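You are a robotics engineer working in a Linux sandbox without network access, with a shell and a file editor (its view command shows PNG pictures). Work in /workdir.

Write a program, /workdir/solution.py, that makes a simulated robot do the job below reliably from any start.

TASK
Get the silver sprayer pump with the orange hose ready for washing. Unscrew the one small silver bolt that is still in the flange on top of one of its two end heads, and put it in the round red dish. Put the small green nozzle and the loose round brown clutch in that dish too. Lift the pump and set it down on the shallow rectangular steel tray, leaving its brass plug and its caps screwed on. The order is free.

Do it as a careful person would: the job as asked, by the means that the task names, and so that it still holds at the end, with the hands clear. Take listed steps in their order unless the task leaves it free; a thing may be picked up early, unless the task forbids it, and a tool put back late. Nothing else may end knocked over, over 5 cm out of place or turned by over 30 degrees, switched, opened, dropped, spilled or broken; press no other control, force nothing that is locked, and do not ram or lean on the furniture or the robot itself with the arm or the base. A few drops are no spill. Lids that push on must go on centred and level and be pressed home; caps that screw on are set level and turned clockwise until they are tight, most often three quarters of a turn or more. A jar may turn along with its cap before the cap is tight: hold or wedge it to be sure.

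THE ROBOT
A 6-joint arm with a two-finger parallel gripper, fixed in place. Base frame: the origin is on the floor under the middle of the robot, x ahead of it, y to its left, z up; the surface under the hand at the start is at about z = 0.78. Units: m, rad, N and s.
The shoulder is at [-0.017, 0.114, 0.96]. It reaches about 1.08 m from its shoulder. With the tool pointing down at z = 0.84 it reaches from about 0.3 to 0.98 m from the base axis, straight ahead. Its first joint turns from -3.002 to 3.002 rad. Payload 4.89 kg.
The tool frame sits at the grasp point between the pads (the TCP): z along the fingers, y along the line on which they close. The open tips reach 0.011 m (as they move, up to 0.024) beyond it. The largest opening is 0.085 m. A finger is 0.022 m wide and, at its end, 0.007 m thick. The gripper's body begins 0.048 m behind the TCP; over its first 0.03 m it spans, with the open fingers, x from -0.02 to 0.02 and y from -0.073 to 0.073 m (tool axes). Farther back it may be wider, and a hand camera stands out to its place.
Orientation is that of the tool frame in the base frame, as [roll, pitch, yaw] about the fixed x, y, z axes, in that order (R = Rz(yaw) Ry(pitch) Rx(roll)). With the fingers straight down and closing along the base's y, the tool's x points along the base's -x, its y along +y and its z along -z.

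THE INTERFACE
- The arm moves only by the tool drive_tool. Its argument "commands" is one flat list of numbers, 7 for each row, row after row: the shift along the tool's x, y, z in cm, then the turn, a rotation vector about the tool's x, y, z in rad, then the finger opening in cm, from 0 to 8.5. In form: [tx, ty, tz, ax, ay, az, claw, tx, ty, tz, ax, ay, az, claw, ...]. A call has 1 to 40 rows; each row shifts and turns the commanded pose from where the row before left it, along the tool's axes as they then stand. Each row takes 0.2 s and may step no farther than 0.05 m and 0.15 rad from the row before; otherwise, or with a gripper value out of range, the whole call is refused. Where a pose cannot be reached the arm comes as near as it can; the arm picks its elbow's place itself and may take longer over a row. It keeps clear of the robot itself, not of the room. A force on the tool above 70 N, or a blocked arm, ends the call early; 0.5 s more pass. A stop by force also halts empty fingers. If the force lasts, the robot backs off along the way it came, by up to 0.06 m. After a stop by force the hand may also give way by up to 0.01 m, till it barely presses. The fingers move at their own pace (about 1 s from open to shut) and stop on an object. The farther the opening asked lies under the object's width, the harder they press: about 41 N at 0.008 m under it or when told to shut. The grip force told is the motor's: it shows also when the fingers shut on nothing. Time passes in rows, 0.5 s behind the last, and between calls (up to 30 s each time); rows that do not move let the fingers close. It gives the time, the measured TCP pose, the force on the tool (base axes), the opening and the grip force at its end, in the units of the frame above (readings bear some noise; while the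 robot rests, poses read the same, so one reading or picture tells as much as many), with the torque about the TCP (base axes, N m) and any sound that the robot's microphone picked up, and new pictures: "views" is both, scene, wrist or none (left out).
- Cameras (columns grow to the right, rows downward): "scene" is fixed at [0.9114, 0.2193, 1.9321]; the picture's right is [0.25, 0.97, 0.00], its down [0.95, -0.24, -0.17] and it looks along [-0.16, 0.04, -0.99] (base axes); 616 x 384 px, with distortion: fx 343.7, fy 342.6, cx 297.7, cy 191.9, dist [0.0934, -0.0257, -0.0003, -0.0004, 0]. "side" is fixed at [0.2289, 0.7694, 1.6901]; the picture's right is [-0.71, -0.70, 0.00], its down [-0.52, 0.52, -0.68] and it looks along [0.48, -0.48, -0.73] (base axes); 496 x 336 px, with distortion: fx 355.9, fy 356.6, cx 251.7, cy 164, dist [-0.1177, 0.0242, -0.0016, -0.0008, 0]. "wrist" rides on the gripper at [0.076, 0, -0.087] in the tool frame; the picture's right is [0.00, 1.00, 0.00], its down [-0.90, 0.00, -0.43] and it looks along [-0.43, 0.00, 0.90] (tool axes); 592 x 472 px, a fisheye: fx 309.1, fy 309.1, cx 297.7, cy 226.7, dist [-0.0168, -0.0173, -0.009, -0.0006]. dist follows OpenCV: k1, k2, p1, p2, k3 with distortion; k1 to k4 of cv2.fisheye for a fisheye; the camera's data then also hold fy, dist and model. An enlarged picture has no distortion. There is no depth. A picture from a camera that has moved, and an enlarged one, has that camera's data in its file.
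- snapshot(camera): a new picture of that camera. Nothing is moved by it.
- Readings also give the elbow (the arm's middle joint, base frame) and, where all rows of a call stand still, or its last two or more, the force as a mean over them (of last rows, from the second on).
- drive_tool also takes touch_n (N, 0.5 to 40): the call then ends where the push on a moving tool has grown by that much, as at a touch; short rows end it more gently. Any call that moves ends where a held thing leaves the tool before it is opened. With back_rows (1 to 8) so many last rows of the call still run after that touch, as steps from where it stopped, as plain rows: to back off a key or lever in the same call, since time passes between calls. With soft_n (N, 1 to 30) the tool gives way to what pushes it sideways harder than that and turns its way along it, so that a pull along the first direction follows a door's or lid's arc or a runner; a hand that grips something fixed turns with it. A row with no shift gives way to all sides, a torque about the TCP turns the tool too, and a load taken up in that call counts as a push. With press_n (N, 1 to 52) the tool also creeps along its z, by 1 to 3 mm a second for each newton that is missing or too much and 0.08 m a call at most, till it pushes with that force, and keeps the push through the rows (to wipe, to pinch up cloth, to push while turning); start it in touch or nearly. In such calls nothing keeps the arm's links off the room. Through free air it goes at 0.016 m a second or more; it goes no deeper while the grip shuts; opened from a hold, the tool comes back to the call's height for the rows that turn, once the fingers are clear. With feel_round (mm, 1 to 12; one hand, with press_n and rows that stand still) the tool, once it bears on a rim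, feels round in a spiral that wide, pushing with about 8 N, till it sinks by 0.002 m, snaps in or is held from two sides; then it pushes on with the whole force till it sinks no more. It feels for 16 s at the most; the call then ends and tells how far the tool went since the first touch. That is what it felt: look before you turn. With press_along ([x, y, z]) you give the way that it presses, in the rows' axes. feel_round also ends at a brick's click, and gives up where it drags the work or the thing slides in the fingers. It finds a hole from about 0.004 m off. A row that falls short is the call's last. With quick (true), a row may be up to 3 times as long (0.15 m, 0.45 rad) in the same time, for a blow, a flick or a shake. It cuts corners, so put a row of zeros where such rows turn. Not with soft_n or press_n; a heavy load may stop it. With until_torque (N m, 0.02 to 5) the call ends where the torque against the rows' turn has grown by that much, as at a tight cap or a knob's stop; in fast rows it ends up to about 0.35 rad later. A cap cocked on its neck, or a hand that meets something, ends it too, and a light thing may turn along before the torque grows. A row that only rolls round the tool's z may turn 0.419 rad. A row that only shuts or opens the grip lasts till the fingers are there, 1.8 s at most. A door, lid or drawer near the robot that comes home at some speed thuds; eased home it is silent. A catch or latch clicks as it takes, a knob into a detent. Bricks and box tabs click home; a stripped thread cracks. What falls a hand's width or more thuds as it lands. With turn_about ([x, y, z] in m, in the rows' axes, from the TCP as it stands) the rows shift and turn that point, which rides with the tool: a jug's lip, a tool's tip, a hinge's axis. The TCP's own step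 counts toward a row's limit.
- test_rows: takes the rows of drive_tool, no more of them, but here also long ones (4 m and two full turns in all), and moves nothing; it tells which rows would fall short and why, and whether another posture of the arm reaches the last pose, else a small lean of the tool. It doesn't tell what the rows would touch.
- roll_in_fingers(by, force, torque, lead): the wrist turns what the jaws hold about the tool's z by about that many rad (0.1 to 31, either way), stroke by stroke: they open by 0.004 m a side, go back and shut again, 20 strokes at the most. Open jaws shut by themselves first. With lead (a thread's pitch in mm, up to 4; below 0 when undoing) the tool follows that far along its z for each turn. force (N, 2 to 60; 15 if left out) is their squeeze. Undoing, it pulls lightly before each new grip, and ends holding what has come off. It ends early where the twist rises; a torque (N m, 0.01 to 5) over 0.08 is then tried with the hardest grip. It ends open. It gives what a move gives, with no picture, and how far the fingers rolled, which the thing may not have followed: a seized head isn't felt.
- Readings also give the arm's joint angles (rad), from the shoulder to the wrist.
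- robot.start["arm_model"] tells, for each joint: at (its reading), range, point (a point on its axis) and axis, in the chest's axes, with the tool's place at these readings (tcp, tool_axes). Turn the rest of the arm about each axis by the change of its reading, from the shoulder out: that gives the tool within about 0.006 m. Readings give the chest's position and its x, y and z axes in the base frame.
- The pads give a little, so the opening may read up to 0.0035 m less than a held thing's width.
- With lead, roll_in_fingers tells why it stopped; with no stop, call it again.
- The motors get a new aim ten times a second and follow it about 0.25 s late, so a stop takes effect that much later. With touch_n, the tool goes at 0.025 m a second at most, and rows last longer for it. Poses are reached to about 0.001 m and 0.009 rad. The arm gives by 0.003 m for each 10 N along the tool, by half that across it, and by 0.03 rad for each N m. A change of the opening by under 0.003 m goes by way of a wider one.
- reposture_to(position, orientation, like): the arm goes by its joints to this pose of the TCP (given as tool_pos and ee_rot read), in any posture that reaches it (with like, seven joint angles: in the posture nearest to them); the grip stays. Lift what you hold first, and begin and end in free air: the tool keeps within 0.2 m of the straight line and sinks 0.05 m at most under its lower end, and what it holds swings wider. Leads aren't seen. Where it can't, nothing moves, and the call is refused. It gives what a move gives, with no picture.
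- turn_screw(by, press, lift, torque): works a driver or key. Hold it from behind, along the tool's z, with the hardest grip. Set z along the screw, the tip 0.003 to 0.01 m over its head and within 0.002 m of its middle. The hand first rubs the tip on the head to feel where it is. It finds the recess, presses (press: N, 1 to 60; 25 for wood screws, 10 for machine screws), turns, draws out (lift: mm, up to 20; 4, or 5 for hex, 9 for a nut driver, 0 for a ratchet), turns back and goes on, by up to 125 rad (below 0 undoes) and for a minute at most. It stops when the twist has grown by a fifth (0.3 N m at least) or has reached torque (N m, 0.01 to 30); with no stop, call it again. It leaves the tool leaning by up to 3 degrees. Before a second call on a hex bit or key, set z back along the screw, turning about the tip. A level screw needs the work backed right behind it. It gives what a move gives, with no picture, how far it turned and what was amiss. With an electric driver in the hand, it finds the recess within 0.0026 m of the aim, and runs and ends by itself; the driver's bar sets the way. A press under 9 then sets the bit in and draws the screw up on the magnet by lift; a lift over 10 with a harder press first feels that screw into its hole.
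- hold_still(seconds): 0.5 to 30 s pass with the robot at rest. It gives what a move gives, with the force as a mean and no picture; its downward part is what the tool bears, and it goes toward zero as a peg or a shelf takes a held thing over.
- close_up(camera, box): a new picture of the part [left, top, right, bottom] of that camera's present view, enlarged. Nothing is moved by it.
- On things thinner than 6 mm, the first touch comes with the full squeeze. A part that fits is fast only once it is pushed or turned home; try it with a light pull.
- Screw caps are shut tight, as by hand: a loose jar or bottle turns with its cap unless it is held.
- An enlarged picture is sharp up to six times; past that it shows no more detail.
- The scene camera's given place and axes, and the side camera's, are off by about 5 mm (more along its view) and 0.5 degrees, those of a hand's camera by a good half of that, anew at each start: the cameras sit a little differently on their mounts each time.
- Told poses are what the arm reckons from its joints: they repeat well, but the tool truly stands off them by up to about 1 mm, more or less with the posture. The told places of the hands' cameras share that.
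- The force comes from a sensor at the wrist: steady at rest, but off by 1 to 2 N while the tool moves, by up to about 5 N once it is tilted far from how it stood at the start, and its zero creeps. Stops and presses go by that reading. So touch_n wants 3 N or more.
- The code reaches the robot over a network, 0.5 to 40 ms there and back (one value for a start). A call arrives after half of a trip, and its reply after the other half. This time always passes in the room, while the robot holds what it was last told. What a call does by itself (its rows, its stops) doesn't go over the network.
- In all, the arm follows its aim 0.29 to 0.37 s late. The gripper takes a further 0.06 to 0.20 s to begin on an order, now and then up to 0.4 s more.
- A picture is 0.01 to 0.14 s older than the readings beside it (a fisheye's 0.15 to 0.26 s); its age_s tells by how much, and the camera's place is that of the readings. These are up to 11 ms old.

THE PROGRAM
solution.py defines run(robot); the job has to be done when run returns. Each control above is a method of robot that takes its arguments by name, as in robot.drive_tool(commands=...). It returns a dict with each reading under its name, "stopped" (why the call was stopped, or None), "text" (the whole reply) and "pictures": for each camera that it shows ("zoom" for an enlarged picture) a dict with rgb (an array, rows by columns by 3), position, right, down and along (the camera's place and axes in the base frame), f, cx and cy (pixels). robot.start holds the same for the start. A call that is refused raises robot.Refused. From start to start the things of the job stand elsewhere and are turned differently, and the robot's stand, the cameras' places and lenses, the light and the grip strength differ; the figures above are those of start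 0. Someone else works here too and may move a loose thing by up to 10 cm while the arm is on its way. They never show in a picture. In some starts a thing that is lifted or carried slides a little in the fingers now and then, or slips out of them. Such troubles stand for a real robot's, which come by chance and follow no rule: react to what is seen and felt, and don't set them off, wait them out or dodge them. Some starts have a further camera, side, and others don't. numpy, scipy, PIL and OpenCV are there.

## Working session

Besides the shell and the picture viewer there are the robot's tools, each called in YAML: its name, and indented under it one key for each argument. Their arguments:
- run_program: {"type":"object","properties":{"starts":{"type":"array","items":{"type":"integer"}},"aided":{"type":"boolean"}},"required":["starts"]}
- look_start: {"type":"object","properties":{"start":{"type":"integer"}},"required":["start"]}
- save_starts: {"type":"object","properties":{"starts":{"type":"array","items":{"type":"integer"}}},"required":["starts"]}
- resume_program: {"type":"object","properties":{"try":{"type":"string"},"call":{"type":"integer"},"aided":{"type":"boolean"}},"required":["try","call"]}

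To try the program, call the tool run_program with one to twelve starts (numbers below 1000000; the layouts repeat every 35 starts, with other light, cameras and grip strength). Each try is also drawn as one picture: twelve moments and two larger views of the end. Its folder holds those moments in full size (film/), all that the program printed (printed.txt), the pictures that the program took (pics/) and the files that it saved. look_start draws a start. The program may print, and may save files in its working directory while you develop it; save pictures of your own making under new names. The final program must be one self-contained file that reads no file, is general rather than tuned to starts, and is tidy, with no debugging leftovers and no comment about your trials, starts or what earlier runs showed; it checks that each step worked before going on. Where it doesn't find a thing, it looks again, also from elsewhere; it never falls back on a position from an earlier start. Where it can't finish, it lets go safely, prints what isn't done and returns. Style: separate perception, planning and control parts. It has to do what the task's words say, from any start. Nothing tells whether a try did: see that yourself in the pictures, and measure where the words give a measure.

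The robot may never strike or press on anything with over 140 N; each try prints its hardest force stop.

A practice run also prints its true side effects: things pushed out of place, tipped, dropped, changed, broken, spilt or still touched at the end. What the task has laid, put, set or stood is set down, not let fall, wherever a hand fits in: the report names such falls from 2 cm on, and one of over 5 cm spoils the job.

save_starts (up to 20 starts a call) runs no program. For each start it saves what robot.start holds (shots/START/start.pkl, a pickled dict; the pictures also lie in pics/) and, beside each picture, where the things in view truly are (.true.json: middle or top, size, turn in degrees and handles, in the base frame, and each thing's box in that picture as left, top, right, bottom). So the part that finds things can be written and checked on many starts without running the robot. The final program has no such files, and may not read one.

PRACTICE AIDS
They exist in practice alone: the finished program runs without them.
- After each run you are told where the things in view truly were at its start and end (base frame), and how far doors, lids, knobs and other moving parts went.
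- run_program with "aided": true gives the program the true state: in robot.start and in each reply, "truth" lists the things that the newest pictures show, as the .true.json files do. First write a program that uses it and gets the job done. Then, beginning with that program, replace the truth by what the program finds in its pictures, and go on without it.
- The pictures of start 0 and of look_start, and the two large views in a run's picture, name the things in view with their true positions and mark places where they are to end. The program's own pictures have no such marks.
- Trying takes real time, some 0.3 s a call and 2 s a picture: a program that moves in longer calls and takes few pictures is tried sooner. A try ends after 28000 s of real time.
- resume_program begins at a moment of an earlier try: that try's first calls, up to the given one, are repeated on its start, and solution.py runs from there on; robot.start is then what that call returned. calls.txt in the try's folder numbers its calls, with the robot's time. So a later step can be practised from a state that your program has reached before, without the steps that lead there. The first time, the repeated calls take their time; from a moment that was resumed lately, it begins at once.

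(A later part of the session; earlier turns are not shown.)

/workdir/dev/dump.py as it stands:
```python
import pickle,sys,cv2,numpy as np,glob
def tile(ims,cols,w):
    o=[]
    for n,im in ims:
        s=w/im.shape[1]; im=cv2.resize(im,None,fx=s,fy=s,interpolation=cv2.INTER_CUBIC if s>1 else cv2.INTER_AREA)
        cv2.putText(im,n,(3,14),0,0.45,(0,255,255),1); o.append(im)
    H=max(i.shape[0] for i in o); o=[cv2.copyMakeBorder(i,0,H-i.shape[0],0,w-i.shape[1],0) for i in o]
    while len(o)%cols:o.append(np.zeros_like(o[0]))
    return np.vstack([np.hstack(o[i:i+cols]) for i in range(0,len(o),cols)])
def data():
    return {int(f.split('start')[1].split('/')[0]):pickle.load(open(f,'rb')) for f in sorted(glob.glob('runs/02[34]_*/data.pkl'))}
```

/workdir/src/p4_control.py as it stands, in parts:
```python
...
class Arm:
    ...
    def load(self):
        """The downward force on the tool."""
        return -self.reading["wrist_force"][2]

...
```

```bash
cd /workdir; cat src/p3_planning.py src/p4_control.py
```

```text
# ======================================================================================
# Planning
# ======================================================================================

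SHOULDER = np.array([0.06, 0.0, 0.96])
CAMERA = np.array([0.076, 0.0, -0.087])
WIDEST = 0.085
FINGER_HALF_WIDTH = 11 * MM
TRAVEL = BENCH + 0.22       # the empty hand passes over everything on the bench at this height
OVER_PUMP = BENCH + 0.105   # the same for the underside of what it holds, and the pump
OVER_RIMS = BENCH + 0.043   # ... and the dish, the tray and loose tools
OVER_SCREWS = BENCH + 0.0175
SHOVE = 0.13                # a thing is sought this far round the place where it was

SURVEY = [Pose(np.array([x, y, BENCH + 0.34]), yaw, lean) for x, y, yaw, lean in (
    (0.6, 0.3, 0.0, 0.1), (0.85, 0.1, 0.0, 0.25), (0.55, -0.1, -0.3, 0.1),
    (0.72, 0.5, 0.6, 0.25), (0.42, 0.5, 0.9, 0.0), (0.42, 0.15, 0.0, 0.0))]


@dataclass(frozen=True)
class Part:
    """How a thing is taken. A grip is a point on its x axis, the hand's yaw to it and a cost.
    The fingertips come down on something at the height of floor, or up to leeway above that."""
    shape: Shape
    grips: list
    opening: float
    width: float
    held: tuple
    radius: float
    floor: float = 0.0
    leeway: float = 4 * MM
    weight: float = 0.0

    def fits(self, width):
        return self.held[0] <= width <= self.held[1]


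def across(spread):
    return [(0.0, half + turn, abs(turn)) for half in (0, np.pi) for turn in (0, -spread, spread)]


LOOSE_CLUTCH = Part(CLUTCH, [(0.0, turn, 0.3 * abs(wrap(turn, np.pi))) for turn in np.radians(range(0, 360, 10))],
                    opening=0.066, width=0.05, held=(0.04, 0.056), radius=26 * MM)
LOOSE_NOZZLE = Part(NOZZLE, across(0.3), opening=0.024, width=0.009, held=(0.004, 0.02), radius=9 * MM)
LOOSE_BOLT = Part(LYING_BOLT, across(0.3), opening=0.026, width=0.01, held=(0.003, 0.019), radius=9 * MM)
LOOSE_SPANNER = Part(SPANNER, [(-0.058, np.pi, 0.0), (-0.048, np.pi, 0.3), (-0.038, np.pi, 0.6)],
                     opening=0.024, width=0.008, held=(0.005, 0.011), radius=11 * MM)
WHOLE_PUMP = Part(PUMP, [(-0.023, 0.0, 0.0), (-0.023, np.pi, 3.0)],
                  opening=WIDEST, width=0.079, held=(0.074, 0.082), radius=0.15,
                  floor=65 * MM, leeway=25 * MM, weight=22.0)

# Upright columns that enclose the pump: x, y, radius, height.
PUMP_COLUMNS = MM * np.array([
    (0, 0, 55, 91), (-57, 20, 28, 85), (-57, -38, 28, 85), (-105, 25, 26, 90), (-105, -25, 26, 90),
    (0, 70, 30, 80), (0, -70, 30, 80), (0, 122, 32, 85), (0, -122, 32, 85), (-40, 88, 18, 65),
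    (-40, -88, 18, 65), (-45, -114, 12, 48), (-70, -100, 12, 48), (-97, -82, 15, 52)])
NOTHING = np.zeros((0, 4))


def pump_columns(pump):
    columns = PUMP_COLUMNS.copy()
    columns[:, :2] = pump.point(columns[:, :3] * (1, 1, 0))[:, :2]
    columns[:, 3] += pump.pos[2]
    return columns


def clearance(points, columns):
    """The smallest gap between points and columns, sideways or above."""
    sideways = apart(points[:, None], columns) - columns[:, 2]
    return np.maximum(sideways, points[:, None, 2] - columns[:, 3]).min(initial=1.0)


def fingertip(opening):
    """How far the fingertips reach beyond the grasp point."""
    return np.interp(opening, MM * np.array([15, 30, 40, 50, 60, 70, 85]),
                     MM * np.array([24.4, 23.5, 22.5, 20.9, 18.7, 16.1, 10.8]))


def hand_points(pose, opening):
    """Points on the underside of the fingers, their links, the gripper's body and the camera."""
    half, tip = opening / 2, fingertip(opening)
    corners = [(11 * MM, half, tip), (11 * MM, half + 8 * MM, tip), (14 * MM, half + 16 * MM, tip - 0.035),
               (20 * MM, max(half + 0.031, 0.05), -0.045), (38 * MM, 0.045, -0.078), (38 * MM, 0.0, -0.078)]
    points = [(x * sx, y * sy, z) for x, y, z in corners for sx in (-1, 0, 1) for sy in (-1, 1)]
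    points += [CAMERA + (x, y, 0.015) for x in (-0.02, 0.02) for y in (-0.025, 0, 0.025)]
    return pose.point(points)


def natural(yaw, point):
    """The same yaw, counted so that the last joint stays within its range at this point."""
    middle = bearing(point - SHOULDER) - 0.2
    return middle + wrap(yaw - middle)


def forearm_end(pose):
    """Where the forearm meets the wrist."""
    along = pose.rotation[:, 2]
    wrist = pose.pos - 0.242 * along
    left = heading(bearing(wrist - SHOULDER) + np.arccos(0.134 / max(apart(wrist, SHOULDER), 0.134)))
    inward = np.cross(left, along)
    return wrist + 0.1 * inward / np.linalg.norm(inward) - 0.134 * left


def stretch(pose):
    """How far the upper arm and forearm must span together, as a share of what they safely can."""
    return np.linalg.norm(forearm_end(pose) - SHOULDER) / 0.81


def forearm_risk(pose, target):
    """From 0 to 1: how far the forearm both sinks to the height of the tall things on the
    bench and strays from the open line between the robot and its target."""
    end = forearm_end(pose)
    astray = abs((end - target) @ heading(bearing(target - SHOULDER) + np.pi / 2))
    return ramp(end[2], BENCH + 0.255, BENCH + 0.235) * ramp(astray, 0.045, 0.085)


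def reachable(pose):
    return (stretch(pose) <= 1 and apart(pose.pos, SHOULDER) > 0.27
            and abs(pose.yaw - bearing(pose.pos - SHOULDER) + 0.2) < 2.9)


def pulled_in(pose):
    """The pose, brought toward the robot as far as the arm's length demands."""
    while stretch(pose) > 1.003:
        pose = pose.moved(-2 * MM * heading(bearing(pose.pos - SHOULDER)))
    return pose


def leans(point, yaw, most):
    """Growing leans that carry the fingers away from the robot."""
    return np.copysign(np.arange(0, most, 0.025), np.cos(yaw - bearing(point - SHOULDER)))


def viewpoint(point, turn=0.0):
    """A pose from which the hand's camera sees a point from above, clear of the fingers."""
    yaw = natural(bearing(point - SHOULDER) + turn, point)
    for lean in leans(point, yaw, 0.6):
        eye = Pose(np.zeros(3), yaw, lean).point(CAMERA)
        ahead = np.tan(lean + 0.2) * (TRAVEL + eye[2] - point[2])
        pose = Pose(at_height(point - eye - ahead * heading(yaw), TRAVEL), yaw, lean)
        if stretch(pose) <= 1:
            break
    return pose


def reach_for(spot, yaw, width, tips, most=0.7):
    """The most upright pose with the fingertips round a spot and their lowest corner at a height."""
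    depth, yaw = fingertip(width), natural(yaw, spot)
    for lean in leans(spot, yaw, most):
        pose = Pose.placing((0, 0, depth - 3 * MM), spot, yaw, lean)
        pose = pose.at(tips + depth * np.cos(lean) + FINGER_HALF_WIDTH * abs(np.sin(lean)))
        if reachable(pose) and reachable(pose.moved(0.04 * UP)):
            return pose
    return None


def plan_grasp(part, place, view, columns):
    """The grip whose fingers land on the plainest ground, with the hand clear of tall things."""
    ground = Plan(view, place.pos, 130, 1 * MM)
    landing = [(x, side * y, 0) for x in np.linspace(-0.013, 0.013, 9) for side in (-1, 1)
               for y in np.linspace(part.width / 2 + 5 * MM, part.opening / 2 + 10 * MM, 6)]
    choices = []
    for along, turn, cost in part.grips:
        spot = place.point((along, 0, 0))
        pose = reach_for(spot, place.angle + turn, part.width, place.pos[2] + part.floor)
        gap = clearance(hand_points(pose, part.opening), columns) if pose else -1
        if gap > 0:
            cost += 6 * ground.share("busy", spot + turned(landing, pose.yaw)) + 3 * ramp(gap, 15 * MM, 0)
            cost += 2 * abs(pose.lean) + 8 * forearm_risk(pose, spot) + 0.1 * abs(pose.yaw - bearing(spot))
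            choices.append((cost, pose))
    if not choices:
        raise Trouble(f"the hand cannot get at the {part.shape.name}")
    return min(choices, key=lambda choice: choice[0])[1]


def plan_release(part, dish, floor, columns):
    """Where to let a part go in the dish: on bare floor if there is any, with the fingertips
    just above the screws that lie there. The forearm runs to the right of the hand, so a hand
    that has to lean does so toward the right, which keeps the forearm in line with the dish."""
    radial, room = bearing(dish.pos - SHOULDER), 56 * MM - part.radius
    grid = np.array([(x, y, 0) for x in np.linspace(-1, 1, 15) for y in np.linspace(-1, 1, 15) if x * x + y * y <= 1])
    choices = []
    for spot in dish.pos + room * grid:
        cover = 1 - floor.share("red", spot + (part.radius + 3 * MM) * grid) if floor else 0
        crowding = ramp(clearance(at_height(spot, BENCH)[None], columns) - part.radius, 6 * MM, -part.radius)
        for turn in (-0.7, -0.35):
            pose = reach_for(spot, radial + turn, part.width, OVER_SCREWS, most=0.58)
            if pose:
                squeeze = ramp(clearance(hand_points(pose, part.width + 0.01), columns), 4 * MM, -4 * MM)
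                strain = 2 * max(0.0, pose.lean - 0.2) + 8 * forearm_risk(pose, dish.pos)
                choices.append((cover + 3 * crowding + squeeze + strain + 0.2 * apart(spot, dish.pos) / room, pose))
    if not choices:
        raise Trouble("the dish is out of reach")
    return min(choices, key=lambda choice: choice[0])[1]


def plan_route(start, end, opening, hang, radius, columns):
    """Poses that carry a part from start to end as low as the things in the way allow."""
    load = [(radius * x, radius * y, hang) for x, y in ((1, 0), (-1, 0), (0, 1), (0, -1))]
    poses = [start.toward(end, part) for part in np.linspace(0, 1, int(apart(start.pos, end.pos) / 0.03) + 2)]
    blocked = [clearance(np.vstack([hand_points(pose.at(end.pos[2]), opening), pose.at(end.pos[2]).point(load)]),
                         columns) < 15 * MM for pose in poses]
    return [pose.at(OVER_PUMP + hang if any(blocked[max(0, index - 1):index + 2]) else end.pos[2])
            for index, pose in enumerate(poses)]


def drawing_out(spanner, columns):
    """The shift that gets the spanner out from under anything that overhangs it."""
    body = spanner.point([(x, 0, 0) for x in np.linspace(-0.14, 0, 15)])
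    for distance in np.arange(0, 0.12, 0.01):
        if clearance(body + distance * heading(spanner.angle), columns) > 18 * MM:
            break
    return distance * heading(spanner.angle)


# The bolt's head sits a little off the middle of the pads, to keep them clear of the port.
PIVOT = np.array([3 * MM, 0.0, 0.0])
PITCH, BOLT_LENGTH, OFF_THE_HEAD = 1 * MM, 13 * MM, 16 * MM
SIXTH = np.pi / 3


def on_bolt(bolt, turn, height):
    return Pose.placing(PIVOT, at_height(bolt.pos, height), bolt.angle + turn)


def square_on(bolt, flats, least):
    """The first turn of the hand, from the least one on, that lays the pads on two flats."""
    return least + (flats - SIXTH / 2 - bolt.angle - least) % SIXTH


def stroke(bolt, height, before, start, end):
    """Rows that open the fingers, go back from one turn to the start, and twist the head to the end."""
    def swing(first, last, opening):
        turns = np.linspace(first, last, int(np.ceil(abs(last - first) / 0.27)) + 1)
        return [(on_bolt(bolt, turn, height), opening) for turn in (*turns, last, last)]

    return swing(before, start, OFF_THE_HEAD) + swing(start, end, 0.0)


def spanner_line(pump, bolt, flats, sweep):
    """The direction in which to push the spanner's jaw onto the head, so that the handle sweeps
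    beyond the pump's end, rather on the side away from the port."""
    outward = heading(pump.angle + np.pi / 2) * np.sign(pump.own(bolt.pos)[1]) + 0.27 * heading(bolt.angle)
    middle = bearing(-outward) - sweep / 2
    return middle + wrap(flats + np.pi / 2 - middle, SIXTH)


TRAY_FLOOR = 3 * MM


def plan_setting(pump, tray):
    """Where the pump stands in the tray: its feet lengthwise on the floor, its heads over the sides."""
    angle = pump.angle + wrap(tray.angle - pump.angle, np.pi)
    return Place(at_height(tray.pos, pump.pos[2]) + 37 * MM * heading(angle), angle)


def plan_approach(pump, grasp, tray):
    """Poses that lift the pump, draw it out lengthwise from among its neighbours, and bring it
    beside the tray, where the hand's camera sees the tray past it."""
    lifted = grasp.at(BENCH + WHOLE_PUMP.floor + fingertip(WHOLE_PUMP.width) + 0.042)
    over = pump.carrying(lifted, plan_setting(pump, tray))
    sides = [over.moved(side * 0.17 * heading(over.yaw + np.pi / 2) + 0.03 * heading(over.yaw)) for side in (1, -1)]
    beside = max(sides, key=lambda pose: apart(pose.pos, SHOULDER))
    lengthwise = heading(pump.angle + np.pi / 2)
    return lifted, lifted.moved(np.clip((beside.pos - lifted.pos) @ lengthwise, -0.08, 0.08) * lengthwise), beside


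# ======================================================================================
# Control
# ======================================================================================

ROW_TIME = 0.2
HOVER = 0.06
FAST, STEADY, SLOW, GENTLE, CREEP = 0.18, 0.09, 0.025, 0.01, 0.004


class Arm:
    """Drives the tool along straight lines and keeps track of the commanded pose."""

    def __init__(self, robot):
        self.robot = robot
        self.reading = robot.start
        self.opening = min(self.width, WIDEST)
        self.take_stock()

    def take_stock(self):
        self.aim, self.aim_axes = self.pose, self.axes

    @property
    def axes(self):
        return Rotation.from_euler("xyz", self.reading["ee_rot"]).as_matrix()

    @property
    def pose(self):
        """The measured pose. The last joint tells which way round the yaw has been reached."""
        axes, joints = self.axes, self.reading["joint angles"]
        rough = joints[0] - joints[-1]
        return Pose(np.array(self.reading["tool_pos"]), rough + wrap(bearing(axes[:, 1]) - np.pi / 2 - rough),
                    wrap(np.arctan2(axes[2, 0], axes[2, 2]) - np.pi))

    @property
    def width(self):
        return self.reading["grip_width"]

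    @property
    def load(self):
        """The downward force on the tool."""
        return -self.reading["wrist_force"][2]

    def drive(self, path, **options):
        """Runs through (pose, opening) pairs, one a row. Returns whether a touch ended it."""
        pivot = options.get("turn_about", (0, 0, 0))
        for first in range(0, len(path), 40):
            commands = []
            for pose, self.opening in path[first:first + 40]:
                back = self.aim_axes.T
                commands += [*(100 * back @ (pose.point(pivot) - self.aim.point(pivot))),
                             *Rotation.from_matrix(back @ pose.rotation).as_rotvec(), 100 * self.opening]
                self.aim, self.aim_axes = pose, pose.rotation
            try:
                self.reading = self.robot.drive_tool(commands=[round(float(c), 7) for c in commands], **options)
            except self.robot.Refused as refusal:
                self.take_stock()
                raise Trouble(f"a move was refused ({refusal})")
            stopped = self.reading["stopped"]
            if not stopped and "press_n" not in options and np.linalg.norm(self.pose.pos - self.aim.pos) > 0.02:
                stopped = "it fell short"
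            if stopped or "press_n" in options:
                self.take_stock()
            if stopped and "left the tool" in stopped:
                raise Slipped
            if stopped and "touch_n" in options and "blocked" not in stopped:
                return True
            if stopped:
                raise Trouble(f"the arm was held up ({stopped})")
        return False

    def move(self, *poses, speed=FAST, spin=0.55, opening=None, settle=0, **options):
        opening = self.opening if opening is None else opening
        path, start = [], self.aim
        for end in map(pulled_in, poses):
            time = max(np.linalg.norm(end.pos - start.pos) / speed,
                       np.hypot(end.yaw - start.yaw, end.lean - start.lean) / spin)
            rows = int(np.ceil(time / ROW_TIME - 1e-6))
            path += [(pulled_in(start.toward(end, (row + 1) / rows)), opening) for row in range(rows)]
            start = end
        return self.drive(path + [(start, opening)] * (settle or not path), **options)

    def settle_on(self, pose, within=0.4 * MM):
        """Takes out what is left between the measured pose and this one."""
        pose = pulled_in(pose)
        for _ in range(2):
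            twist = Rotation.from_matrix(self.axes.T @ pose.rotation).magnitude()
            if np.linalg.norm(self.pose.pos - pose.pos) > within or twist > 0.012:
                self.take_stock()
                self.move(pose, speed=SLOW, settle=1)

    def travel(self, pose, opening=None):
        """Goes up, across above everything, and down to a pose."""
        height = max(TRAVEL, min(self.aim.pos[2], pose.pos[2]))
        over = [self.aim.at(max(height, self.aim.pos[2])), pose.at(max(height, pose.pos[2]))]
        near = apart(self.aim.pos, pose.pos) < 0.015 and abs(self.aim.yaw - pose.yaw) < 0.2
        self.move(*([] if near else over), pose, opening=opening, settle=2)
        self.settle_on(pose, within=1.5 * MM)

    def feel(self, pose, force=3.5, speed=GENTLE):
        """Moves toward a pose and stops at a touch. Returns whether there was one."""
        return self.move(pose, speed=speed, touch_n=force)

    def grip(self, opening):
        self.drive([(self.aim, opening)] * 3)


class Hand:
    """Takes things, carries them and lets them go, checking its grip as it does."""

    def __init__(self, arm, scout):
        self.arm, self.scout = arm, scout
        self.part = None

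    def obstacles(self, part):
        pump = self.scout.known.get(PUMP.name)
        return pump_columns(pump) if pump and part is not WHOLE_PUMP else NOTHING

    def take(self, part, view, place):
        """Grips a thing as low down as the fingers go. Returns where it lay."""
        arm, name = self.arm, part.shape.name
        grasp = plan_grasp(part, place, view, self.obstacles(part))
        arm.travel(grasp.moved(HOVER * UP), part.opening)
        seen = self.scout.measure(self.scout.look(), part.shape, place)
        if seen.score < 0.7 * part.shape.sure:
            raise Trouble(f"the {name} is no longer where it was")
        closing = (fingertip(part.width) - fingertip(part.opening)) * np.cos(grasp.lean)
        ground = place.carrying(grasp, seen, np.pi).moved(-closing * UP)
        arm.move(ground.moved(HOVER * UP), speed=SLOW)
        if not arm.feel(ground.moved(6 * MM * UP), speed=SLOW):
            arm.feel(ground.moved(-4 * MM * UP), speed=1.5 * CREEP)
        if arm.pose.pos[2] > ground.pos[2] + part.leeway:
            raise Trouble(f"the fingers met something beside the {name}")
        arm.move(ground.at(arm.pose.pos[2] + closing + 0.3 * MM), speed=GENTLE, settle=1)
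        arm.grip(0.0)
        if not part.fits(arm.width):
            raise Trouble(f"the fingers have missed the {name}")
        self.part = part
        return seen

    def check(self):
        if not self.part.fits(self.arm.width):
            raise Slipped

    def carry(self, *poses, speed=STEADY):
        self.arm.move(*poses, speed=speed, settle=2)
        self.check()

    def ease(self, pose, speed=GENTLE):
        """Carries toward a pose and stops at a touch. Returns whether there was one."""
        touched = self.arm.feel(pose, 3 + self.part.weight / 2, speed)
        self.check()
        return touched

    def carry_across(self, end, hang):
        part, start = self.part, self.arm.aim
        route = plan_route(start, end, part.width, hang, part.radius, self.obstacles(part))
        self.carry(start.at(max(route[0].pos[2], start.pos[2])), *route)

    def release(self):
        """Opens the fingers just enough, notes where the thing is, and draws them out."""
        arm = self.arm
        if self.part:
            self.scout.known[self.part.shape.name] = Place(arm.pose.point((0, 0, 0.02))).at(BENCH)
        self.part = None
        arm.grip(min(max(arm.width + 8 * MM, arm.opening), WIDEST))
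        arm.move(arm.aim.moved(0.03 * UP), speed=SLOW)

    def let_go(self):
        """After trouble: sets down whatever is still held, and goes up."""
        arm = self.arm
        with suppress(Trouble):
            if self.part and self.part.fits(arm.width):
                self.ease(arm.aim.at(BENCH), SLOW)
        with suppress(Trouble):
            self.release()
        with suppress(Trouble):
            arm.move(arm.aim.at(max(TRAVEL, arm.aim.pos[2])))
```

```bash
cd /workdir; cat src/p5_job.py; cat dev/x1.py dev/trace.py
```

```text
# ======================================================================================
# The job
# ======================================================================================

TRIES = 6
SWEEP = 0.75


class Job:
    """The steps of the job. Each checks its own result and may be begun afresh after trouble."""

    def __init__(self, robot):
        self.arm = Arm(robot)
        self.scout = Scout(robot, self.arm)
        self.hand = Hand(self.arm, self.scout)
        self.dish_before = {}
        self.in_dish = []
        self.bolt_is_out = False
        self.spanner_home = None

    def attempt(self, what, step, *arguments):
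        for _ in range(TRIES):
            try:
                return step(*arguments)
            except Trouble as trouble:
                print(f"While trying to {what}: {trouble}.")
                self.hand.let_go()
        print(f"Not done: {what}.")

    # ---- Into the dish ----

    def put_in_dish(self, part):
        dish, floor = self.scout.dish()
        before = self.dish_before.setdefault(part.shape.name, floor)
        if not self.has_arrived(part, dish, before, floor):
            hang = self.fetch(part)
            self.lay_in_dish(part, dish, floor, hang)
            dish, floor = self.scout.dish()
            if not self.has_arrived(part, dish, before, floor):
                raise Trouble(f"the {part.shape.name} is not seen in the dish")
        self.in_dish.append((self.scout.known[part.shape.name].pos - dish.pos, part.radius))

    def has_arrived(self, part, dish, before, floor):
        """Whether a part left the fingers by the dish, and the dish shows something new."""
        last = self.scout.known.get(part.shape.name)
        return last and apart(last.pos, dish.pos) < 0.11 and area_changed(before, floor) > 0.6 * part.radius ** 2

    def fetch(self, part):
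        """Gets a part into the hand. Returns how far it reaches below the grasp point."""
        if part is LOOSE_BOLT and not self.bolt_is_out:
            self.take_bolt_out()
            return fingertip(part.width) + BOLT_LENGTH
        self.hand.take(part, *self.scout.find(part.shape))
        return fingertip(part.width)

    def lay_in_dish(self, part, dish, floor, hang):
        for _ in range(3):
            laid = np.reshape([(*(dish.pos + spot)[:2], radius, BENCH + 0.02) for spot, radius in self.in_dish], (-1, 4))
            release = plan_release(part, dish, floor, laid)
            self.hand.carry_across(release.moved((OVER_RIMS - OVER_SCREWS + hang - fingertip(part.width)) * UP), hang)
            seen = locate(self.scout.look(), DISH, dish, SHOVE)
            if apart(seen.pos, dish.pos) < 10 * MM:
                self.hand.ease(release)
                return self.hand.release()
            dish, floor = seen, None
        raise Trouble("the dish is not under the hand")

    # ---- The bolt ----

    def take_bolt_out(self):
        pump, bolt = self.scout.study_flanges()
        top = self.touch_bolt(bolt)
        bolt = bolt.at(max(BENCH, top - fingertip(0) - BOLT_TOP))
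        if not self.loosen_by_hand(bolt, top):
            self.loosen_with_spanner(pump, bolt, top)
        self.unscrew(bolt, top)

    def touch_bolt(self, bolt):
        """The height of the tool at which the shut fingers touch the bolt's top."""
        above = on_bolt(bolt, 0, BENCH + BOLT_TOP + fingertip(0) + 12 * MM).moved(3 * MM * heading(bolt.angle))
        self.arm.travel(above, 0.0)
        touched = self.arm.feel(above.moved(-16.5 * MM * UP), force=3, speed=CREEP)
        top = self.arm.pose.pos[2]
        self.arm.move(above, speed=SLOW)
        if not touched or top < above.pos[2] - 15 * MM:
            raise Trouble("the bolt's head is not felt")
        return top

    def straddle(self, bolt, turn, top):
        """Lowers the open fingers round the bolt's head. Returns their height."""
        pose = on_bolt(bolt, turn, top - 4.6 * MM)
        self.arm.travel(pose.moved(12 * MM * UP), OFF_THE_HEAD)
        if self.arm.feel(pose, speed=CREEP) and self.arm.pose.pos[2] > pose.pos[2] + 1.5 * MM:
            raise Trouble("the fingers do not get round the bolt's head")
        self.arm.move(pose, speed=GENTLE, settle=1)
        return pose.pos[2]

    def loosen_by_hand(self, bolt, top):
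        """Whether the bolt follows the fingers through the first part of a turn, where it is tight."""
        flats, gained = self.scout.look_at_flats(bolt), 0.0
        while gained < SIXTH / 2:
            start = square_on(bolt, flats, -0.7)
            turn = min(0.7, 0.7 - start)
            height = self.straddle(bolt, start, top)
            self.arm.drive(stroke(bolt, height, start, start, start + turn), turn_about=list(PIVOT))
            self.arm.grip(OFF_THE_HEAD)
            before, flats = flats, self.scout.look_at_flats(bolt)
            followed = wrap(flats - before - turn / 2, SIXTH) + turn / 2
            if followed < 0.35 * turn:
                return False
            gained += followed
        return True

    def unscrew(self, bolt, top):
        """Turns the bolt a sixth at a time, until a light pull brings it away."""
        arm = self.arm
        turn = start = square_on(bolt, self.scout.look_at_flats(bolt), -SIXTH / 2)
        height = self.straddle(bolt, start, top)
        rest = arm.load
        for _ in range(int(6 * BOLT_LENGTH / PITCH)):
            rows = stroke(bolt, height, turn, start, SIXTH / 2)
            height += PITCH * (SIXTH / 2 - start) / (2 * np.pi)
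            turn, start = SIXTH / 2, -SIXTH / 2
            held = on_bolt(bolt, turn, height)
            arm.drive(rows + [(held.moved(2 * MM * UP), 0.0)] * 5, turn_about=list(PIVOT))
            if not 8 * MM < arm.width < 13 * MM:
                raise Trouble("the fingers have lost the bolt's head")
            if arm.load - rest < 1.5 and not arm.feel(held.moved(BOLT_LENGTH * UP), force=3, speed=CREEP):
                self.bolt_is_out, self.hand.part = True, LOOSE_BOLT
                return self.hand.check()
            arm.move(held, speed=SLOW, settle=1)
        raise Trouble("the bolt does not come out")

    # ---- The spanner, for a bolt that is too tight for the fingers ----

    def loosen_with_spanner(self, pump, bolt, top):
        flats = self.scout.flats(bolt)
        spanner, held_at = self.lift_spanner()
        for _ in range(3):
            self.pull_spanner(spanner, held_at, at_height(bolt.pos, top - 3.4 * MM), spanner_line(pump, bolt, flats, SWEEP))
            spanner, held_at = self.spanner_in_hand(spanner, held_at)
            before, flats = flats, self.scout.flats(bolt)
            if abs(wrap(flats - before, SIXTH)) > 0.15:
                return self.lay_spanner_back(spanner, held_at)
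        self.lay_spanner_back(spanner, held_at)
        raise Trouble("the spanner has not turned the bolt")

    def lift_spanner(self):
        spanner = self.hand.take(LOOSE_SPANNER, *self.scout.find(SPANNER))
        self.spanner_home, grasp = self.spanner_home or spanner, self.arm.aim
        clear = grasp.moved(4 * MM * UP + drawing_out(spanner, self.hand.obstacles(LOOSE_SPANNER)))
        self.hand.carry(grasp.moved(4 * MM * UP), speed=GENTLE)
        self.hand.carry(clear, clear.at(OVER_PUMP + fingertip(0)))
        return self.spanner_in_hand(spanner, grasp)

    def spanner_in_hand(self, spanner, held_at):
        """The spanner's place as seen in the hand, and the hand's pose."""
        seen = self.scout.measure(self.scout.look(), SPANNER, spanner.carried(held_at, self.arm.pose), 12 * MM)
        if seen.score < 0.5 * SPANNER.sure:
            raise Trouble("the spanner's jaw is not seen in the hand")
        return seen, self.arm.pose

    def pull_spanner(self, spanner, held_at, centre, line):
        """Pushes the jaw onto the head along a line, turns it and draws it off."""
        arm, jaw = self.arm, (spanner.pos - held_at.pos) * (1, 1, 0) @ held_at.rotation
        seated = Pose.placing(jaw, centre, natural(line + held_at.yaw - spanner.angle, centre))
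        ready = seated.moved(-20 * MM * heading(line))
        self.hand.carry(arm.aim.at(OVER_PUMP + fingertip(0)), ready.at(OVER_PUMP + fingertip(0)), ready)
        arm.settle_on(ready)
        sweep = 0.0
        for wiggle in (0, 0, 1, -1, 1.5, -1.5, 0.5, -0.5, 1, -1):
            left = (seated.pos - arm.pose.pos) @ heading(line)
            if left < 2.5 * MM:
                sweep = SWEEP
                break
            aside = seated.moved(wiggle * MM * heading(line + np.pi / 2) - left * heading(line))
            arm.drive([(arm.aim.toward(aside, row / 5), 0.0) for row in range(1, 6)],
                      press_n=3, press_along=list(heading(line) @ seated.rotation))
        pivot = (centre - arm.pose.pos) * (1, 1, 0) @ arm.aim.rotation
        turns = sweep * np.array([*np.linspace(0, 1, 16), 1, 0.93])
        arm.drive([(Pose.placing(pivot, centre, seated.yaw + turn), 0.0) for turn in turns])
        self.hand.carry(arm.aim.moved(-25 * MM * heading(line + turns[-1])), speed=SLOW)

    def lay_spanner_back(self, spanner, held_at):
        hand, home = self.hand, self.spanner_home
        back = spanner.carrying(held_at, home).at(BENCH + fingertip(0) + 5 * MM)
        back = replace(back, yaw=natural(back.yaw, back.pos))
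        clear = back.moved(drawing_out(home, hand.obstacles(LOOSE_SPANNER)))
        hand.carry(self.arm.aim.at(OVER_PUMP + fingertip(0)), clear.at(OVER_PUMP + fingertip(0)), clear)
        hand.ease(back, SLOW)
        hand.ease(self.arm.aim.moved(-7 * MM * UP), CREEP)
        hand.release()
        self.scout.known[SPANNER.name] = home

    def tidy_spanner(self):
        """Makes sure that a borrowed spanner lies where it was found."""
        if self.spanner_home and not self.spanner_is_home():
            self.lay_spanner_back(*self.lift_spanner())
            if not self.spanner_is_home():
                raise Trouble("the spanner is out of its place")

    def spanner_is_home(self):
        spanner, home = self.scout.find(SPANNER)[1], self.spanner_home
        return apart(spanner.pos, home.pos) < 0.03 and abs(wrap(spanner.angle - home.angle)) < 0.25

    # ---- The pump ----

    def set_pump_in_tray(self):
        scout, hand = self.scout, self.hand
        tray, pump = scout.known.get(TRAY.name), scout.known.get(PUMP.name)
        if not (tray and pump and apart(tray.pos, pump.pos) < 0.25):
            tray = scout.find(TRAY)[1]
        pump = hand.take(WHOLE_PUMP, *scout.find(PUMP))
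        grasp = self.arm.pose
        hand.carry(grasp.moved(10 * MM * UP), speed=GENTLE)
        hand.carry(*plan_approach(pump, grasp, tray), speed=0.07)
        seen = locate(scout.look(), TRAY, tray, SHOVE, 0.6)
        if seen.score > 0.8 * TRAY.sure and apart(seen.pos, tray.pos) > 3 * MM:
            tray = scout.known[TRAY.name] = seen
        self.lower_pump(pump, grasp, tray)
        hand.release()
        pump = scout.find(PUMP)[1]
        if apart(pump.pos, plan_setting(pump, tray).pos) > 12 * MM or scout.pump_height(pump) > 5.5 * MM:
            raise Trouble("the pump does not stand on the floor of the tray")

    def lower_pump(self, pump, grasp, tray):
        """Sets the pump down, and tries a little to either side if it lands on the rim."""
        arm, hand, goal = self.arm, self.hand, plan_setting(pump, tray)
        hand.carry(pump.carrying(grasp, goal).at(arm.aim.pos[2]), speed=0.07)
        seen = locate(self.scout.look(), PUMP, pump.carried(grasp, arm.pose), 15 * MM, 0.2)
        over = seen.carrying(arm.pose, goal) if seen.score > PUMP.sure else arm.aim
        over, landings = over.at(arm.aim.pos[2]), []
        floor = BENCH + WHOLE_PUMP.floor + fingertip(WHOLE_PUMP.width) + TRAY_FLOOR
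        for shift in (0, 5, -5):
            above = over.moved(shift * MM * heading(goal.angle))
            hand.carry(arm.aim.at(over.pos[2]), above, speed=SLOW)
            hand.ease(above.at(floor - 12 * MM))
            if arm.pose.pos[2] < floor + 4 * MM:
                return
            landings.append((arm.pose.pos[2], above))
        lowest = min(landings, key=lambda landing: landing[0])[1]
        hand.carry(arm.aim.at(over.pos[2]), lowest, speed=SLOW)
        hand.ease(lowest.at(floor - 12 * MM))


def run(robot):
    job = Job(robot)
    job.attempt("look the pump over", job.scout.study_flanges)
    job.attempt("put the clutch in the dish", job.put_in_dish, LOOSE_CLUTCH)
    job.attempt("put the nozzle in the dish", job.put_in_dish, LOOSE_NOZZLE)
    job.attempt("unscrew the bolt and put it in the dish", job.put_in_dish, LOOSE_BOLT)
    job.attempt("put the spanner back", job.tidy_spanner)
    job.attempt("set the pump in the tray", job.set_pump_in_tray)
    job.hand.let_go()


def run(robot):
    import pickle
    job = Job(robot); arm, scout, hand = job.arm, job.scout, job.hand
    scout.study_flanges()
    dish, floor = scout.dish()
    rng = np.random.default_rng(int(dish.pos[0] * 1e4))
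    def truth(name, near):
        T = [t for t in robot.snapshot(camera="wrist")["truth"] if t["name"] == name]
        T = [t for t in T if abs(t["centre"][2] - 0.853) > 0.005]
        return min(T, key=lambda t: apart(t["centre"], near)) if T else None
    def grab(t, z):
        c = np.array(t["centre"])
        pose = reach_for(c, bearing(c - SHOULDER), 0.01, z)
        arm.travel(pose.moved(0.04 * UP), 0.022); arm.feel(pose.moved(-3 * MM * UP), speed=SLOW); arm.move(arm.aim.moved(0.7 * MM * UP)); arm.grip(0.0)
        arm.move(arm.aim.at(0.862), speed=STEADY)
    out = []
    t = truth("head bolt", dish.pos); grab(t, 0.785)
    pump = scout.known["pump"]; start = pump.point((0.03, -0.19, 0))
    for k in range(6):
        if arm.width < 0.003: break
        spot = start + rng.uniform(0, 1) * (dish.pos - 0.11 * heading(bearing(dish.pos - start)) - start) + np.append(rng.uniform(-0.05, 0.05, 2), 0)
        if k % 3 == 2: spot = at_height((rng.uniform(0.72, 0.85), rng.uniform(0.2, 0.25) + pump.pos[1] - 0.48), BENCH)
        arm.move(Pose(at_height(spot, 0.862), bearing(spot) + rng.uniform(-1, 1)), speed=STEADY); arm.grip(0.02)
        t = None
        for turn in (0.0, 2.3):
            arm.travel(viewpoint(spot, turn)); v = scout.look(); t = truth("head bolt", spot) or t
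            if t:
                z = scout.enlarge(v, np.array(t["centre"]), 0.035)
                out.append((v.n, z.n, t, spot)); pickle.dump(out, open("drops.pkl", "wb"))
        if not t or apart(t["centre"], spot) > 0.2: break
        c = np.array(t["centre"]); arm.travel(reach_for(c, bearing(c - SHOULDER), 0.01, BENCH).moved(HOVER * UP), 0.026)
        v = scout.look(); z = scout.enlarge(v, c, 0.035); out.append((v.n, z.n, t, spot)); pickle.dump(out, open("drops.pkl", "wb"))
        grab(t, BENCH)


# ---- dev trace ----
import pickle, time, traceback
np.set_printoptions(precision=1, suppress=True, linewidth=220)
_LOG = open("log.txt", "w"); _DEPTH = [0]; _ARM = []; _VIEWS = []
def _f(x):
    if isinstance(x, Place): return "P(%.1f %.1f %.1f a%.1f s%.2f)" % (*(x.pos * 1000), np.degrees(x.angle), x.score)
    if isinstance(x, Pose): return "T(%.1f %.1f %.1f y%.1f l%.1f)" % (*(x.pos * 1000), np.degrees(x.yaw), np.degrees(x.lean))
    if isinstance(x, Shape): return x.name
    if isinstance(x, Part): return x.shape.name
    if isinstance(x, View): return "V%s" % getattr(x, "n", "")
    if isinstance(x, (tuple, list)): return "[" + " ".join(_f(y) for y in x[:6]) + "]"
    if isinstance(x, (float, np.floating)): return "%.4g" % x
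    if isinstance(x, np.ndarray): return str(x * 1000) if x.size < 7 else "arr"
    if isinstance(x, (int, str, bool, np.bool_)) or x is None: return str(x)
    return ""
def _log(*a):
    _LOG.write("%6.1f %s%s\n" % (_ARM[0].reading["t"] if _ARM else 0, " " * _DEPTH[0], " ".join(map(str, a)))); _LOG.flush()
def _wrap(owner, name, enter=False):
    fn = getattr(owner, name) if owner else globals()[name]
    def w(*a, **k):
        if enter: _log(">", name, *map(_f, a))
        _DEPTH[0] += 1; t = time.process_time()
        try: r = fn(*a, **k)
        except Exception as e:
            _DEPTH[0] -= 1; _log("!", name, repr(e)[:200]); raise
        _DEPTH[0] -= 1
        if not enter or r is not None: _log(name, *([] if enter else map(_f, a)), "->", _f(r), "(%.1fs)" % (time.process_time() - t) if time.process_time() - t > 2 and not enter else "")
        return r
    setattr(owner, name, w) if owner else globals().__setitem__(name, w)
for _n in "locate candidates fit_mount area_changed plan_grasp plan_release".split(): _wrap(None, _n)
for _n in "find study_flanges pump_height".split(): _wrap(Scout, _n, True)
for _n in [n for n in vars(Job) if not n.startswith("_") and n not in ("attempt", "has_arrived")]: _wrap(Job, _n, True)
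for _n in "take release let_go".split(): _wrap(Hand, _n, True)
_hv = Scout.hand_view
def _hand_view(self, picture):
    v = _hv(self, picture); v.n = len(_VIEWS)
    _VIEWS.append(dict(picture={k: x for k, x in picture.items() if k != "rgb"}, shift=self.arm.axes @ self.mount[:3], twist=self.arm.axes @ self.mount[3:], balance=self.balance, pose=(self.arm.pose.pos, self.arm.pose.yaw, self.arm.pose.lean), t=self.arm.reading["t"], width=self.arm.width))
    cv2.imwrite("V%03d.jpg" % v.n, v.rgb[..., ::-1], [cv2.IMWRITE_JPEG_QUALITY, 97]); pickle.dump(_VIEWS, open("views.pkl", "wb"))
    return v
Scout.hand_view = _hand_view
class _Robot:
    def __init__(self, robot):
        self.r, self.Refused, self.n = robot, robot.Refused, 0
        self.start = dict(robot.start)
        if "wrist" not in (self.start.get("pictures") or {}): self.start["pictures"] = robot.snapshot(camera="wrist")["pictures"]
    def __getattr__(self, name):
        def call(**k):
            r = getattr(self.r, name)(**k); self.n += 1
            if name == "drive_tool":
                extra = " | ".join(r["text"].split("chest axes")[-1].split("\n")[1:]).split("hardest press")[0][:160]
                _log(". #%d rows %d %s -> %s F%s Mz %.2f w%.1f %s" % (self.n, len(k["commands"]) // 7, ",".join(x[:5] for x in k if x != "commands"), np.array(r["tool_pos"]) * 1000, np.array(r["wrist_force"]), r["moment"][2], r["grip_width"] * 1000, (r["stopped"] or "")[:90] or extra))
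            return r
        return call
_ai = Arm.__init__
def _arm_init(self, robot): _ai(self, robot); _ARM[:] = [self]
Arm.__init__ = _arm_init
_run = run
def run(robot):
    try: _run(_Robot(robot))
    except Exception: _log(traceback.format_exc()); raise
```

```bash
cd /workdir; for s in 0 5 13 20; do echo "== $s"; grep -v locate runs/027_start$s/log.txt | tail -32 | cut -c1-210 | grep -v "File\|\^\^\|^    [a-z]" | tail -14; done; cat dev/m.py; cat dev/core.py
```

```text
== 0
  25.7  fit_mount [[arr V3 P(823.5 409.8 780.0 a0.0 s0.70) [   0.  -121.1    0. ]] [arr V4 P(788.8 646.8 780.0 a0.0 s0.63) [  0.  121.1   0. ]] [arr V6 P(823.6 409.5 780.0 a0.0 s0.74) [   0.  -121.1    0. ]] [a
  25.7 study_flanges -> [P(805.8 529.9 780.0 a8.1 s0.56) P(843.3 412.9 780.0 a8.1 s0.32)] 
  25.7 > find  dish
  25.7  candidates V dish -> [P(996.6 63.2 780.0 a0.0 s0.50)] 
  25.7  . #16 rows 18  -> [973.2  61.7 999.2] F[-0.2 -0.1  0. ] Mz -0.02 w85.3 
  30.6 find -> [V9 P(989.2 58.6 780.0 a0.0 s0.75)] 
  30.6 . #20 rows 9  -> [994.5  18.7 849.4] F[-0.5  0.1  0. ] Mz 0.01 w21.6 
  33.5 . #21 rows 9 touch -> [994.7  18.7 814. ] F[0.5 0.3 1. ] Mz -0.02 w21.6 stopped in row 9: the force on the tool changed by as much as was asked; the commanded pos
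  36.0 . #22 rows 1  -> [994.7  18.6 814.7] F[ 0.1 -0.2 -0.1] Mz 0.00 w21.6 
  36.9 . #23 rows 3  -> [995.1  18.5 817.3] F[ 1.3 -0.6  5.4] Mz -0.03 w0.0 
  38.8 . #24 rows 3  -> [993.6  18.8 826.4] F[-0.2  0.2 -0.6] Mz 0.00 w0.0 stopped in row 3: the held thing left the tool; the commanded pose is now the measured one
  39.9 Traceback (most recent call last):
<run_path>.Slipped: what the fingers held has slipped out

== 5
  25.0 study_flanges -> [P(804.8 530.9 780.0 a8.1 s0.53) P(842.3 413.9 780.0 a8.1 s0.32)] 
  25.0 > find  dish
  25.0  candidates V dish -> [P(1029.8 56.7 780.0 a0.0 s0.62)] 
  25.0  . #16 rows 18  -> [991.5  55.  999. ] F[-0.3  0.6  0.6] Mz -0.02 w85.2 
  29.6 find -> [V9 P(1037.0 52.7 780.0 a0.0 s0.73)] 
  29.6 . #20 rows 7  -> [997.8  67.3 850. ] F[ 0.2 -0.1  0.3] Mz 0.01 w22.4 
  31.9 . #21 rows 2  -> [997.9  65.8 851.2] F[-0.2 -0.2  0.3] Mz 0.01 w22.4 
  32.9 . #22 rows 9 touch -> [997.7  65.5 814.1] F[ 0.6 -0.3  1.3] Mz 0.02 w22.4 stopped in row 9: the force on the tool changed by as much as was asked; the commanded pos
  35.4 . #23 rows 1  -> [997.5  65.6 815.2] F[0.5 0.2 0.3] Mz 0.00 w22.4 
  36.2 . #24 rows 3  -> [997.8  66.3 819.1] F[-1.1  1.   6.1] Mz 0.00 w0.0 
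  38.0 . #25 rows 3  -> [997.6  65.5 833.7] F[-0.3  0.7  1.2] Mz -0.01 w0.0 stopped in row 3: the held thing left the tool; the commanded pose is now the measured one
  39.1 Traceback (most recent call last):
<run_path>.Slipped: what the fingers held has slipped out

== 13
  37.8 . #25 rows 17  -> [853.5 243.4 861.1] F[-0.1  0.   0.4] Mz 0.00 w5.5 
  41.8 . #26 rows 3  -> [854.  242.8 861.2] F[ 0.  -0.3  0. ] Mz -0.02 w20.0 
  43.4 . #27 rows 12  -> [866.5 247.4 998.6] F[-0.1  0.2  0.2] Mz -0.01 w20.0 
  46.4 . #28 rows 2  -> [ 868.7  247.1 1000.7] F[ 0.1 -0.5  0.1] Mz -0.01 w20.0 
  47.4 . #32 rows 23  -> [ 842.9  250.7 1000.7] F[-0.1  0.3  0.1] Mz -0.01 w20.0 
  52.7 . #36 rows 27  -> [831.  247.8 864.8] F[ 0.  -0.1  0.6] Mz -0.01 w26.0 
  58.8 . #39 rows 3  -> [830.9 247.8 844.9] F[-0.4 -0.3 -0.4] Mz 0.01 w22.1 
  60.1 . #40 rows 9 touch -> [830.7 247.4 819.1] F[ 0.2 -0.8  0.3] Mz 0.00 w22.1 stopped in row 7: the force on the tool changed by as much as was asked; the commanded pos
  62.1 . #41 rows 1  -> [830.7 247.5 820.2] F[-0.3  0.1 -0.5] Mz -0.01 w22.1 
  62.9 . #42 rows 3  -> [830.8 247.6 821.6] F[-0.4 -0.1  3.5] Mz -0.01 w0.0 
  64.5 . #43 rows 3  -> [830.8 247.5 830. ] F[-0.8 -0.3  0.2] Mz 0.00 w0.0 stopped in row 3: the held thing left the tool; the commanded pose is now the measured one
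  65.5 Traceback (most recent call last):
<run_path>.Slipped: what the fingers held has slipped out

== 20
  10.2  . #5 rows 7  -> [816.6 480.  999.9] F[ 0.   0.9 -0.2] Mz -0.03 w85.2 
  14.2  . #9 rows 19  -> [820.4 358.6 939.9] F[-0.1  0.4  0.4] Mz -0.03 w85.2 
  19.0  . #12 rows 35  -> [820.9 359.  940.3] F[ 0.   0.5 -0.7] Mz -0.01 w85.2 
  26.8  fit_mount [[arr V3 P(820.0 358.4 780.0 a0.0 s0.61) [   0.  -121.1    0. ]] [arr V4 P(786.3 599.1 780.0 a0.0 s0.50) [  0.  121.1   0. ]] [arr V6 P(822.4 358.3 780.0 a0.0 s0.54) [   0.  -121.1    0. ]] [a
  26.8 study_flanges -> [P(805.1 479.7 780.0 a8.0 s0.55) P(842.5 362.7 780.0 a8.0 s0.32)] 
  26.8 > find  dish
  26.8  candidates V dish -> [P(1050.9 -15.2 780.0 a0.0 s0.48)] 
  26.8  . #16 rows 18  -> [1006.4  -14.6 1000.8] F[-0.1  0.6 -0.3] Mz -0.05 w85.2 
  31.5 find -> [V9 P(1046.9 -20.8 780.0 a0.0 s0.66)] 
  31.5 . #20 rows 9  -> [1017.4  -50.9  851.8] F[ 0.   0.9 -0.4] Mz -0.06 w21.6 
  34.2 . #21 rows 9 touch -> [1017.3  -50.8  819.8] F[0.  0.7 1.3] Mz -0.05 w21.6 stopped in row 9: the force on the tool changed by as much as was asked; the commanded pos
  36.5 . #22 rows 1  -> [1017.1  -50.7  820.4] F[-0.2  0.9  0.2] Mz -0.04 w21.6 
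  37.3 . #23 rows 3  -> [1017.   -50.7  820.3] F[-0.5  0.9 -0.2] Mz -0.04 w0.0 
  38.9 . #24 rows 3  -> [1016.5  -50.8  861.3] F[-0.3  1.  -0.5] Mz -0.05 w0.0 
import sys,cv2,numpy as np
# usage: m.py out cols size files...
out,cols,size=sys.argv[1],int(sys.argv[2]),int(sys.argv[3])
ims=[]
for f in sys.argv[4:]:
    im=cv2.imread(f); s=size/im.shape[1]
    im=cv2.resize(im,None,fx=s,fy=s,interpolation=cv2.INTER_CUBIC if s>1 else cv2.INTER_AREA)
    cv2.putText(im,'/'.join(f.split('/')[-3:]).replace('pics/','').replace('.png',''),(3,14),0,0.45,(0,255,255),1)
    ims.append(im)
H=max(i.shape[0] for i in ims)
ims=[cv2.copyMakeBorder(i,0,H-i.shape[0],0,size-i.shape[1],0) for i in ims]
while len(ims)%cols: ims.append(np.zeros_like(ims[0]))
cv2.imwrite(out,np.vstack([np.hstack(ims[i:i+cols]) for i in range(0,len(ims),cols)]))
exec(open('/workdir/src/p1_geometry.py').read())
exec(open('/workdir/dev/dump.py').read())
exec(open('/workdir/src/p2_perception.py').read())
exec(open('/workdir/src/p2_shapes.py').read())
def grid(view,place,z,rx,ry,res,step=10):
    xs=np.arange(rx[0],rx[1],res);ys=np.arange(ry[1],ry[0],-res)
    X,Y=np.meshgrid(xs,ys); P=place.point(np.stack([X*MM,Y*MM,0*X],-1).reshape(-1,3)); P[:,2]=z
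    uv=view.project(P).reshape(*X.shape,2).astype(np.float32)
    im=cv2.remap(view.rgb[...,::-1].copy(),uv,None,cv2.INTER_CUBIC)
    if step:
        o=im.copy()
        for g in np.arange(np.ceil(rx[0]/step),rx[1]/step):
            x=int(round((g*step-rx[0])/res)); cv2.line(o,(x,0),(x,len(ys)),(0,255,255) if g%5==0 else (255,200,0),1); cv2.putText(im,'%d'%round(g*step),(x-10,26),0,0.35,(0,255,255),1)
        for g in np.arange(np.ceil(ry[0]/step),ry[1]/step):
            y=int(round((ry[1]-g*step)/res)); cv2.line(o,(0,y),(len(xs),y),(0,255,255) if g%5==0 else (255,200,0),1); cv2.putText(im,'%d'%round(g*step),(0,y+4),0,0.35,(0,255,255),1)
        im=cv2.addWeighted(im,0.78,o,0.22,0)
    return im
def overlay(view,shape,place,scale=1,im=None):
    im=cv2.resize(view.rgb[...,::-1],None,fx=scale,fy=scale,interpolation=cv2.INTER_CUBIC) if im is None else im
    for s in shape.strokes:
        P=at_height(place.pos,0)+turned(s.points,place.angle); P[:,2]+=place.pos[2]
        for u in (view.project(P)+0.5)*scale-0.5: cv2.circle(im,(int(round(u[0]*8)),int(round(u[1]*8))),8,(0,255,0) if s.layer=='edge' else (255,0,255) if s.weight>0 else (255,128,0),-1,cv2.LINE_AA,3)
    return im
def C(pic,n): return np.array(pic['truth'][n]['centre'])
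def pump_true(d):
    dy=round((C(d['hover'],'sprayer pump')[1]-0.525)/0.05)*0.05
    return Place(np.array([0.805,0.5305+dy,BENCH]),0.14)
def calibrated():
    X=pickle.load(open('/workdir/dev/cal.pkl','rb')); D=data(); out={}
    for (s,d),q in zip(D.items(),X):
        R=lambda k:Rotation.from_euler('xyz',d[k.split('_')[0]]['tool'][1]).as_matrix()
        V={k:View(d[k],R(k)@(q[3:6]+[0,0,-2.2])*MM,R(k)@q[6:9]*0.001,View(d[k.split('_')[0]]).balance) for k in d}
        out[s]=(V,Place(pump_true(d).pos+np.array([q[0],q[1],0])*MM,0.14),d)
    return out
def tune(shape,cases,step=0.5*MM,n=6,dzs=(-4,-2,-1,0,1,2,4),blur=1*MM):
    for si,st in enumerate(shape.strokes):
        best=[]
        c=st.points.mean(0); rad=apart(st.points,c).max(); m=int(rad/step)+n+4
        for dz in dzs:
            tot=0;per=[]
            for v,P in cases:
                cen=P.point(c+[0,0,dz*MM]); pl=Plan(v,cen,m,step,blur)
                g=np.stack(np.meshgrid(np.arange(-n,n+1),np.arange(-n,n+1),0,indexing='ij'),-1)[:,:,0]*step
                pts=turned((st.points-c)[:,None,None]+g,P.angle)/step+m
                dirs=np.rint((st.across+P.angle)/np.pi*DIRECTIONS).astype(int)%DIRECTIONS
                sc=np.mean([cv2.remap(pl.layer(int(k) if st.layer=='edge' else st.layer),p[...,1].astype(np.float32),p[...,0].astype(np.float32),1) for p,k in zip(pts,dirs)],0)
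                tot=tot+sc*np.sign(st.weight)
                per.append(sc[n,n])
            tot/=len(cases); i,j=np.unravel_index(np.argmax(tot-0.002*np.hypot(g[...,0],g[...,1])/MM),tot.shape)
            best.append((tot[i,j],dz,(i-n)*step/MM,(j-n)*step/MM))
            if dz==0: now=np.array(per)
        print(si,st.layer,np.round(c*1000),'now %.2f'%now.mean(),'best %.2f dz %g du %.1f dv %.1f'%max(best))
```

```bash
cd /workdir; ls runs/027_start13; python3 - <<'E'
import pickle
d=pickle.load(open('runs/027_start13/drops.pkl','rb'))
for x in d: print(x)
E
python3 - <<'E'
import json,glob
t=json.load(open(glob.glob('/workdir/shots/0/*scene*.true.json')[0])) if glob.glob('/workdir/shots/0/*scene*.true.json') else None
print(glob.glob('/workdir/shots/0/*'), glob.glob('/workdir/shots/0/pics/*'))
E
```

```text
V000.jpg
V001.jpg
V002.jpg
V003.jpg
V004.jpg
V005.jpg
V006.jpg
V007.jpg
V008.jpg
V009.jpg
V010.jpg
V011.jpg
V012.jpg
V013.jpg
V014.jpg
V015.jpg
V016.jpg
calls.txt
drops.pkl
film
film.png
log.txt
pics
printed.txt
solution.py
views.pkl
(11, 12, {'name': 'head bolt', 'centre': [0.831, 0.248, 0.789], 'size': [0.012, 0.01, 0.017], 'yaw': 168.0, 'tilt': 180, 'foot_top_z': [0.78, 0.797]}, array([0.8551467 , 0.24365069, 0.78      ]))
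(13, 14, {'name': 'head bolt', 'centre': [0.831, 0.248, 0.789], 'size': [0.012, 0.01, 0.017], 'yaw': 168.0, 'tilt': 180, 'foot_top_z': [0.78, 0.797]}, array([0.8551467 , 0.24365069, 0.78      ]))
(15, 16, {'name': 'head bolt', 'centre': [0.831, 0.248, 0.789], 'size': [0.012, 0.01, 0.017], 'yaw': 168.0, 'tilt': 180, 'foot_top_z': [0.78, 0.797]}, array([0.8551467 , 0.24365069, 0.78      ]))
['/workdir/shots/0/start.pkl', '/workdir/shots/0/pics'] ['/workdir/shots/0/pics/000_wrist.true.json', '/workdir/shots/0/pics/000_scene.png', '/workdir/shots/0/pics/000_side.true.json', '/workdir/shots/0/pics/000_wrist.json', '/workdir/shots/0/pics/000_scene.json', '/workdir/shots/0/pics/000_scene.true.json', '/workdir/shots/0/pics/000_wrist.png', '/workdir/shots/0/pics/000_side.json', '/workdir/shots/0/pics/000_side.png']
```

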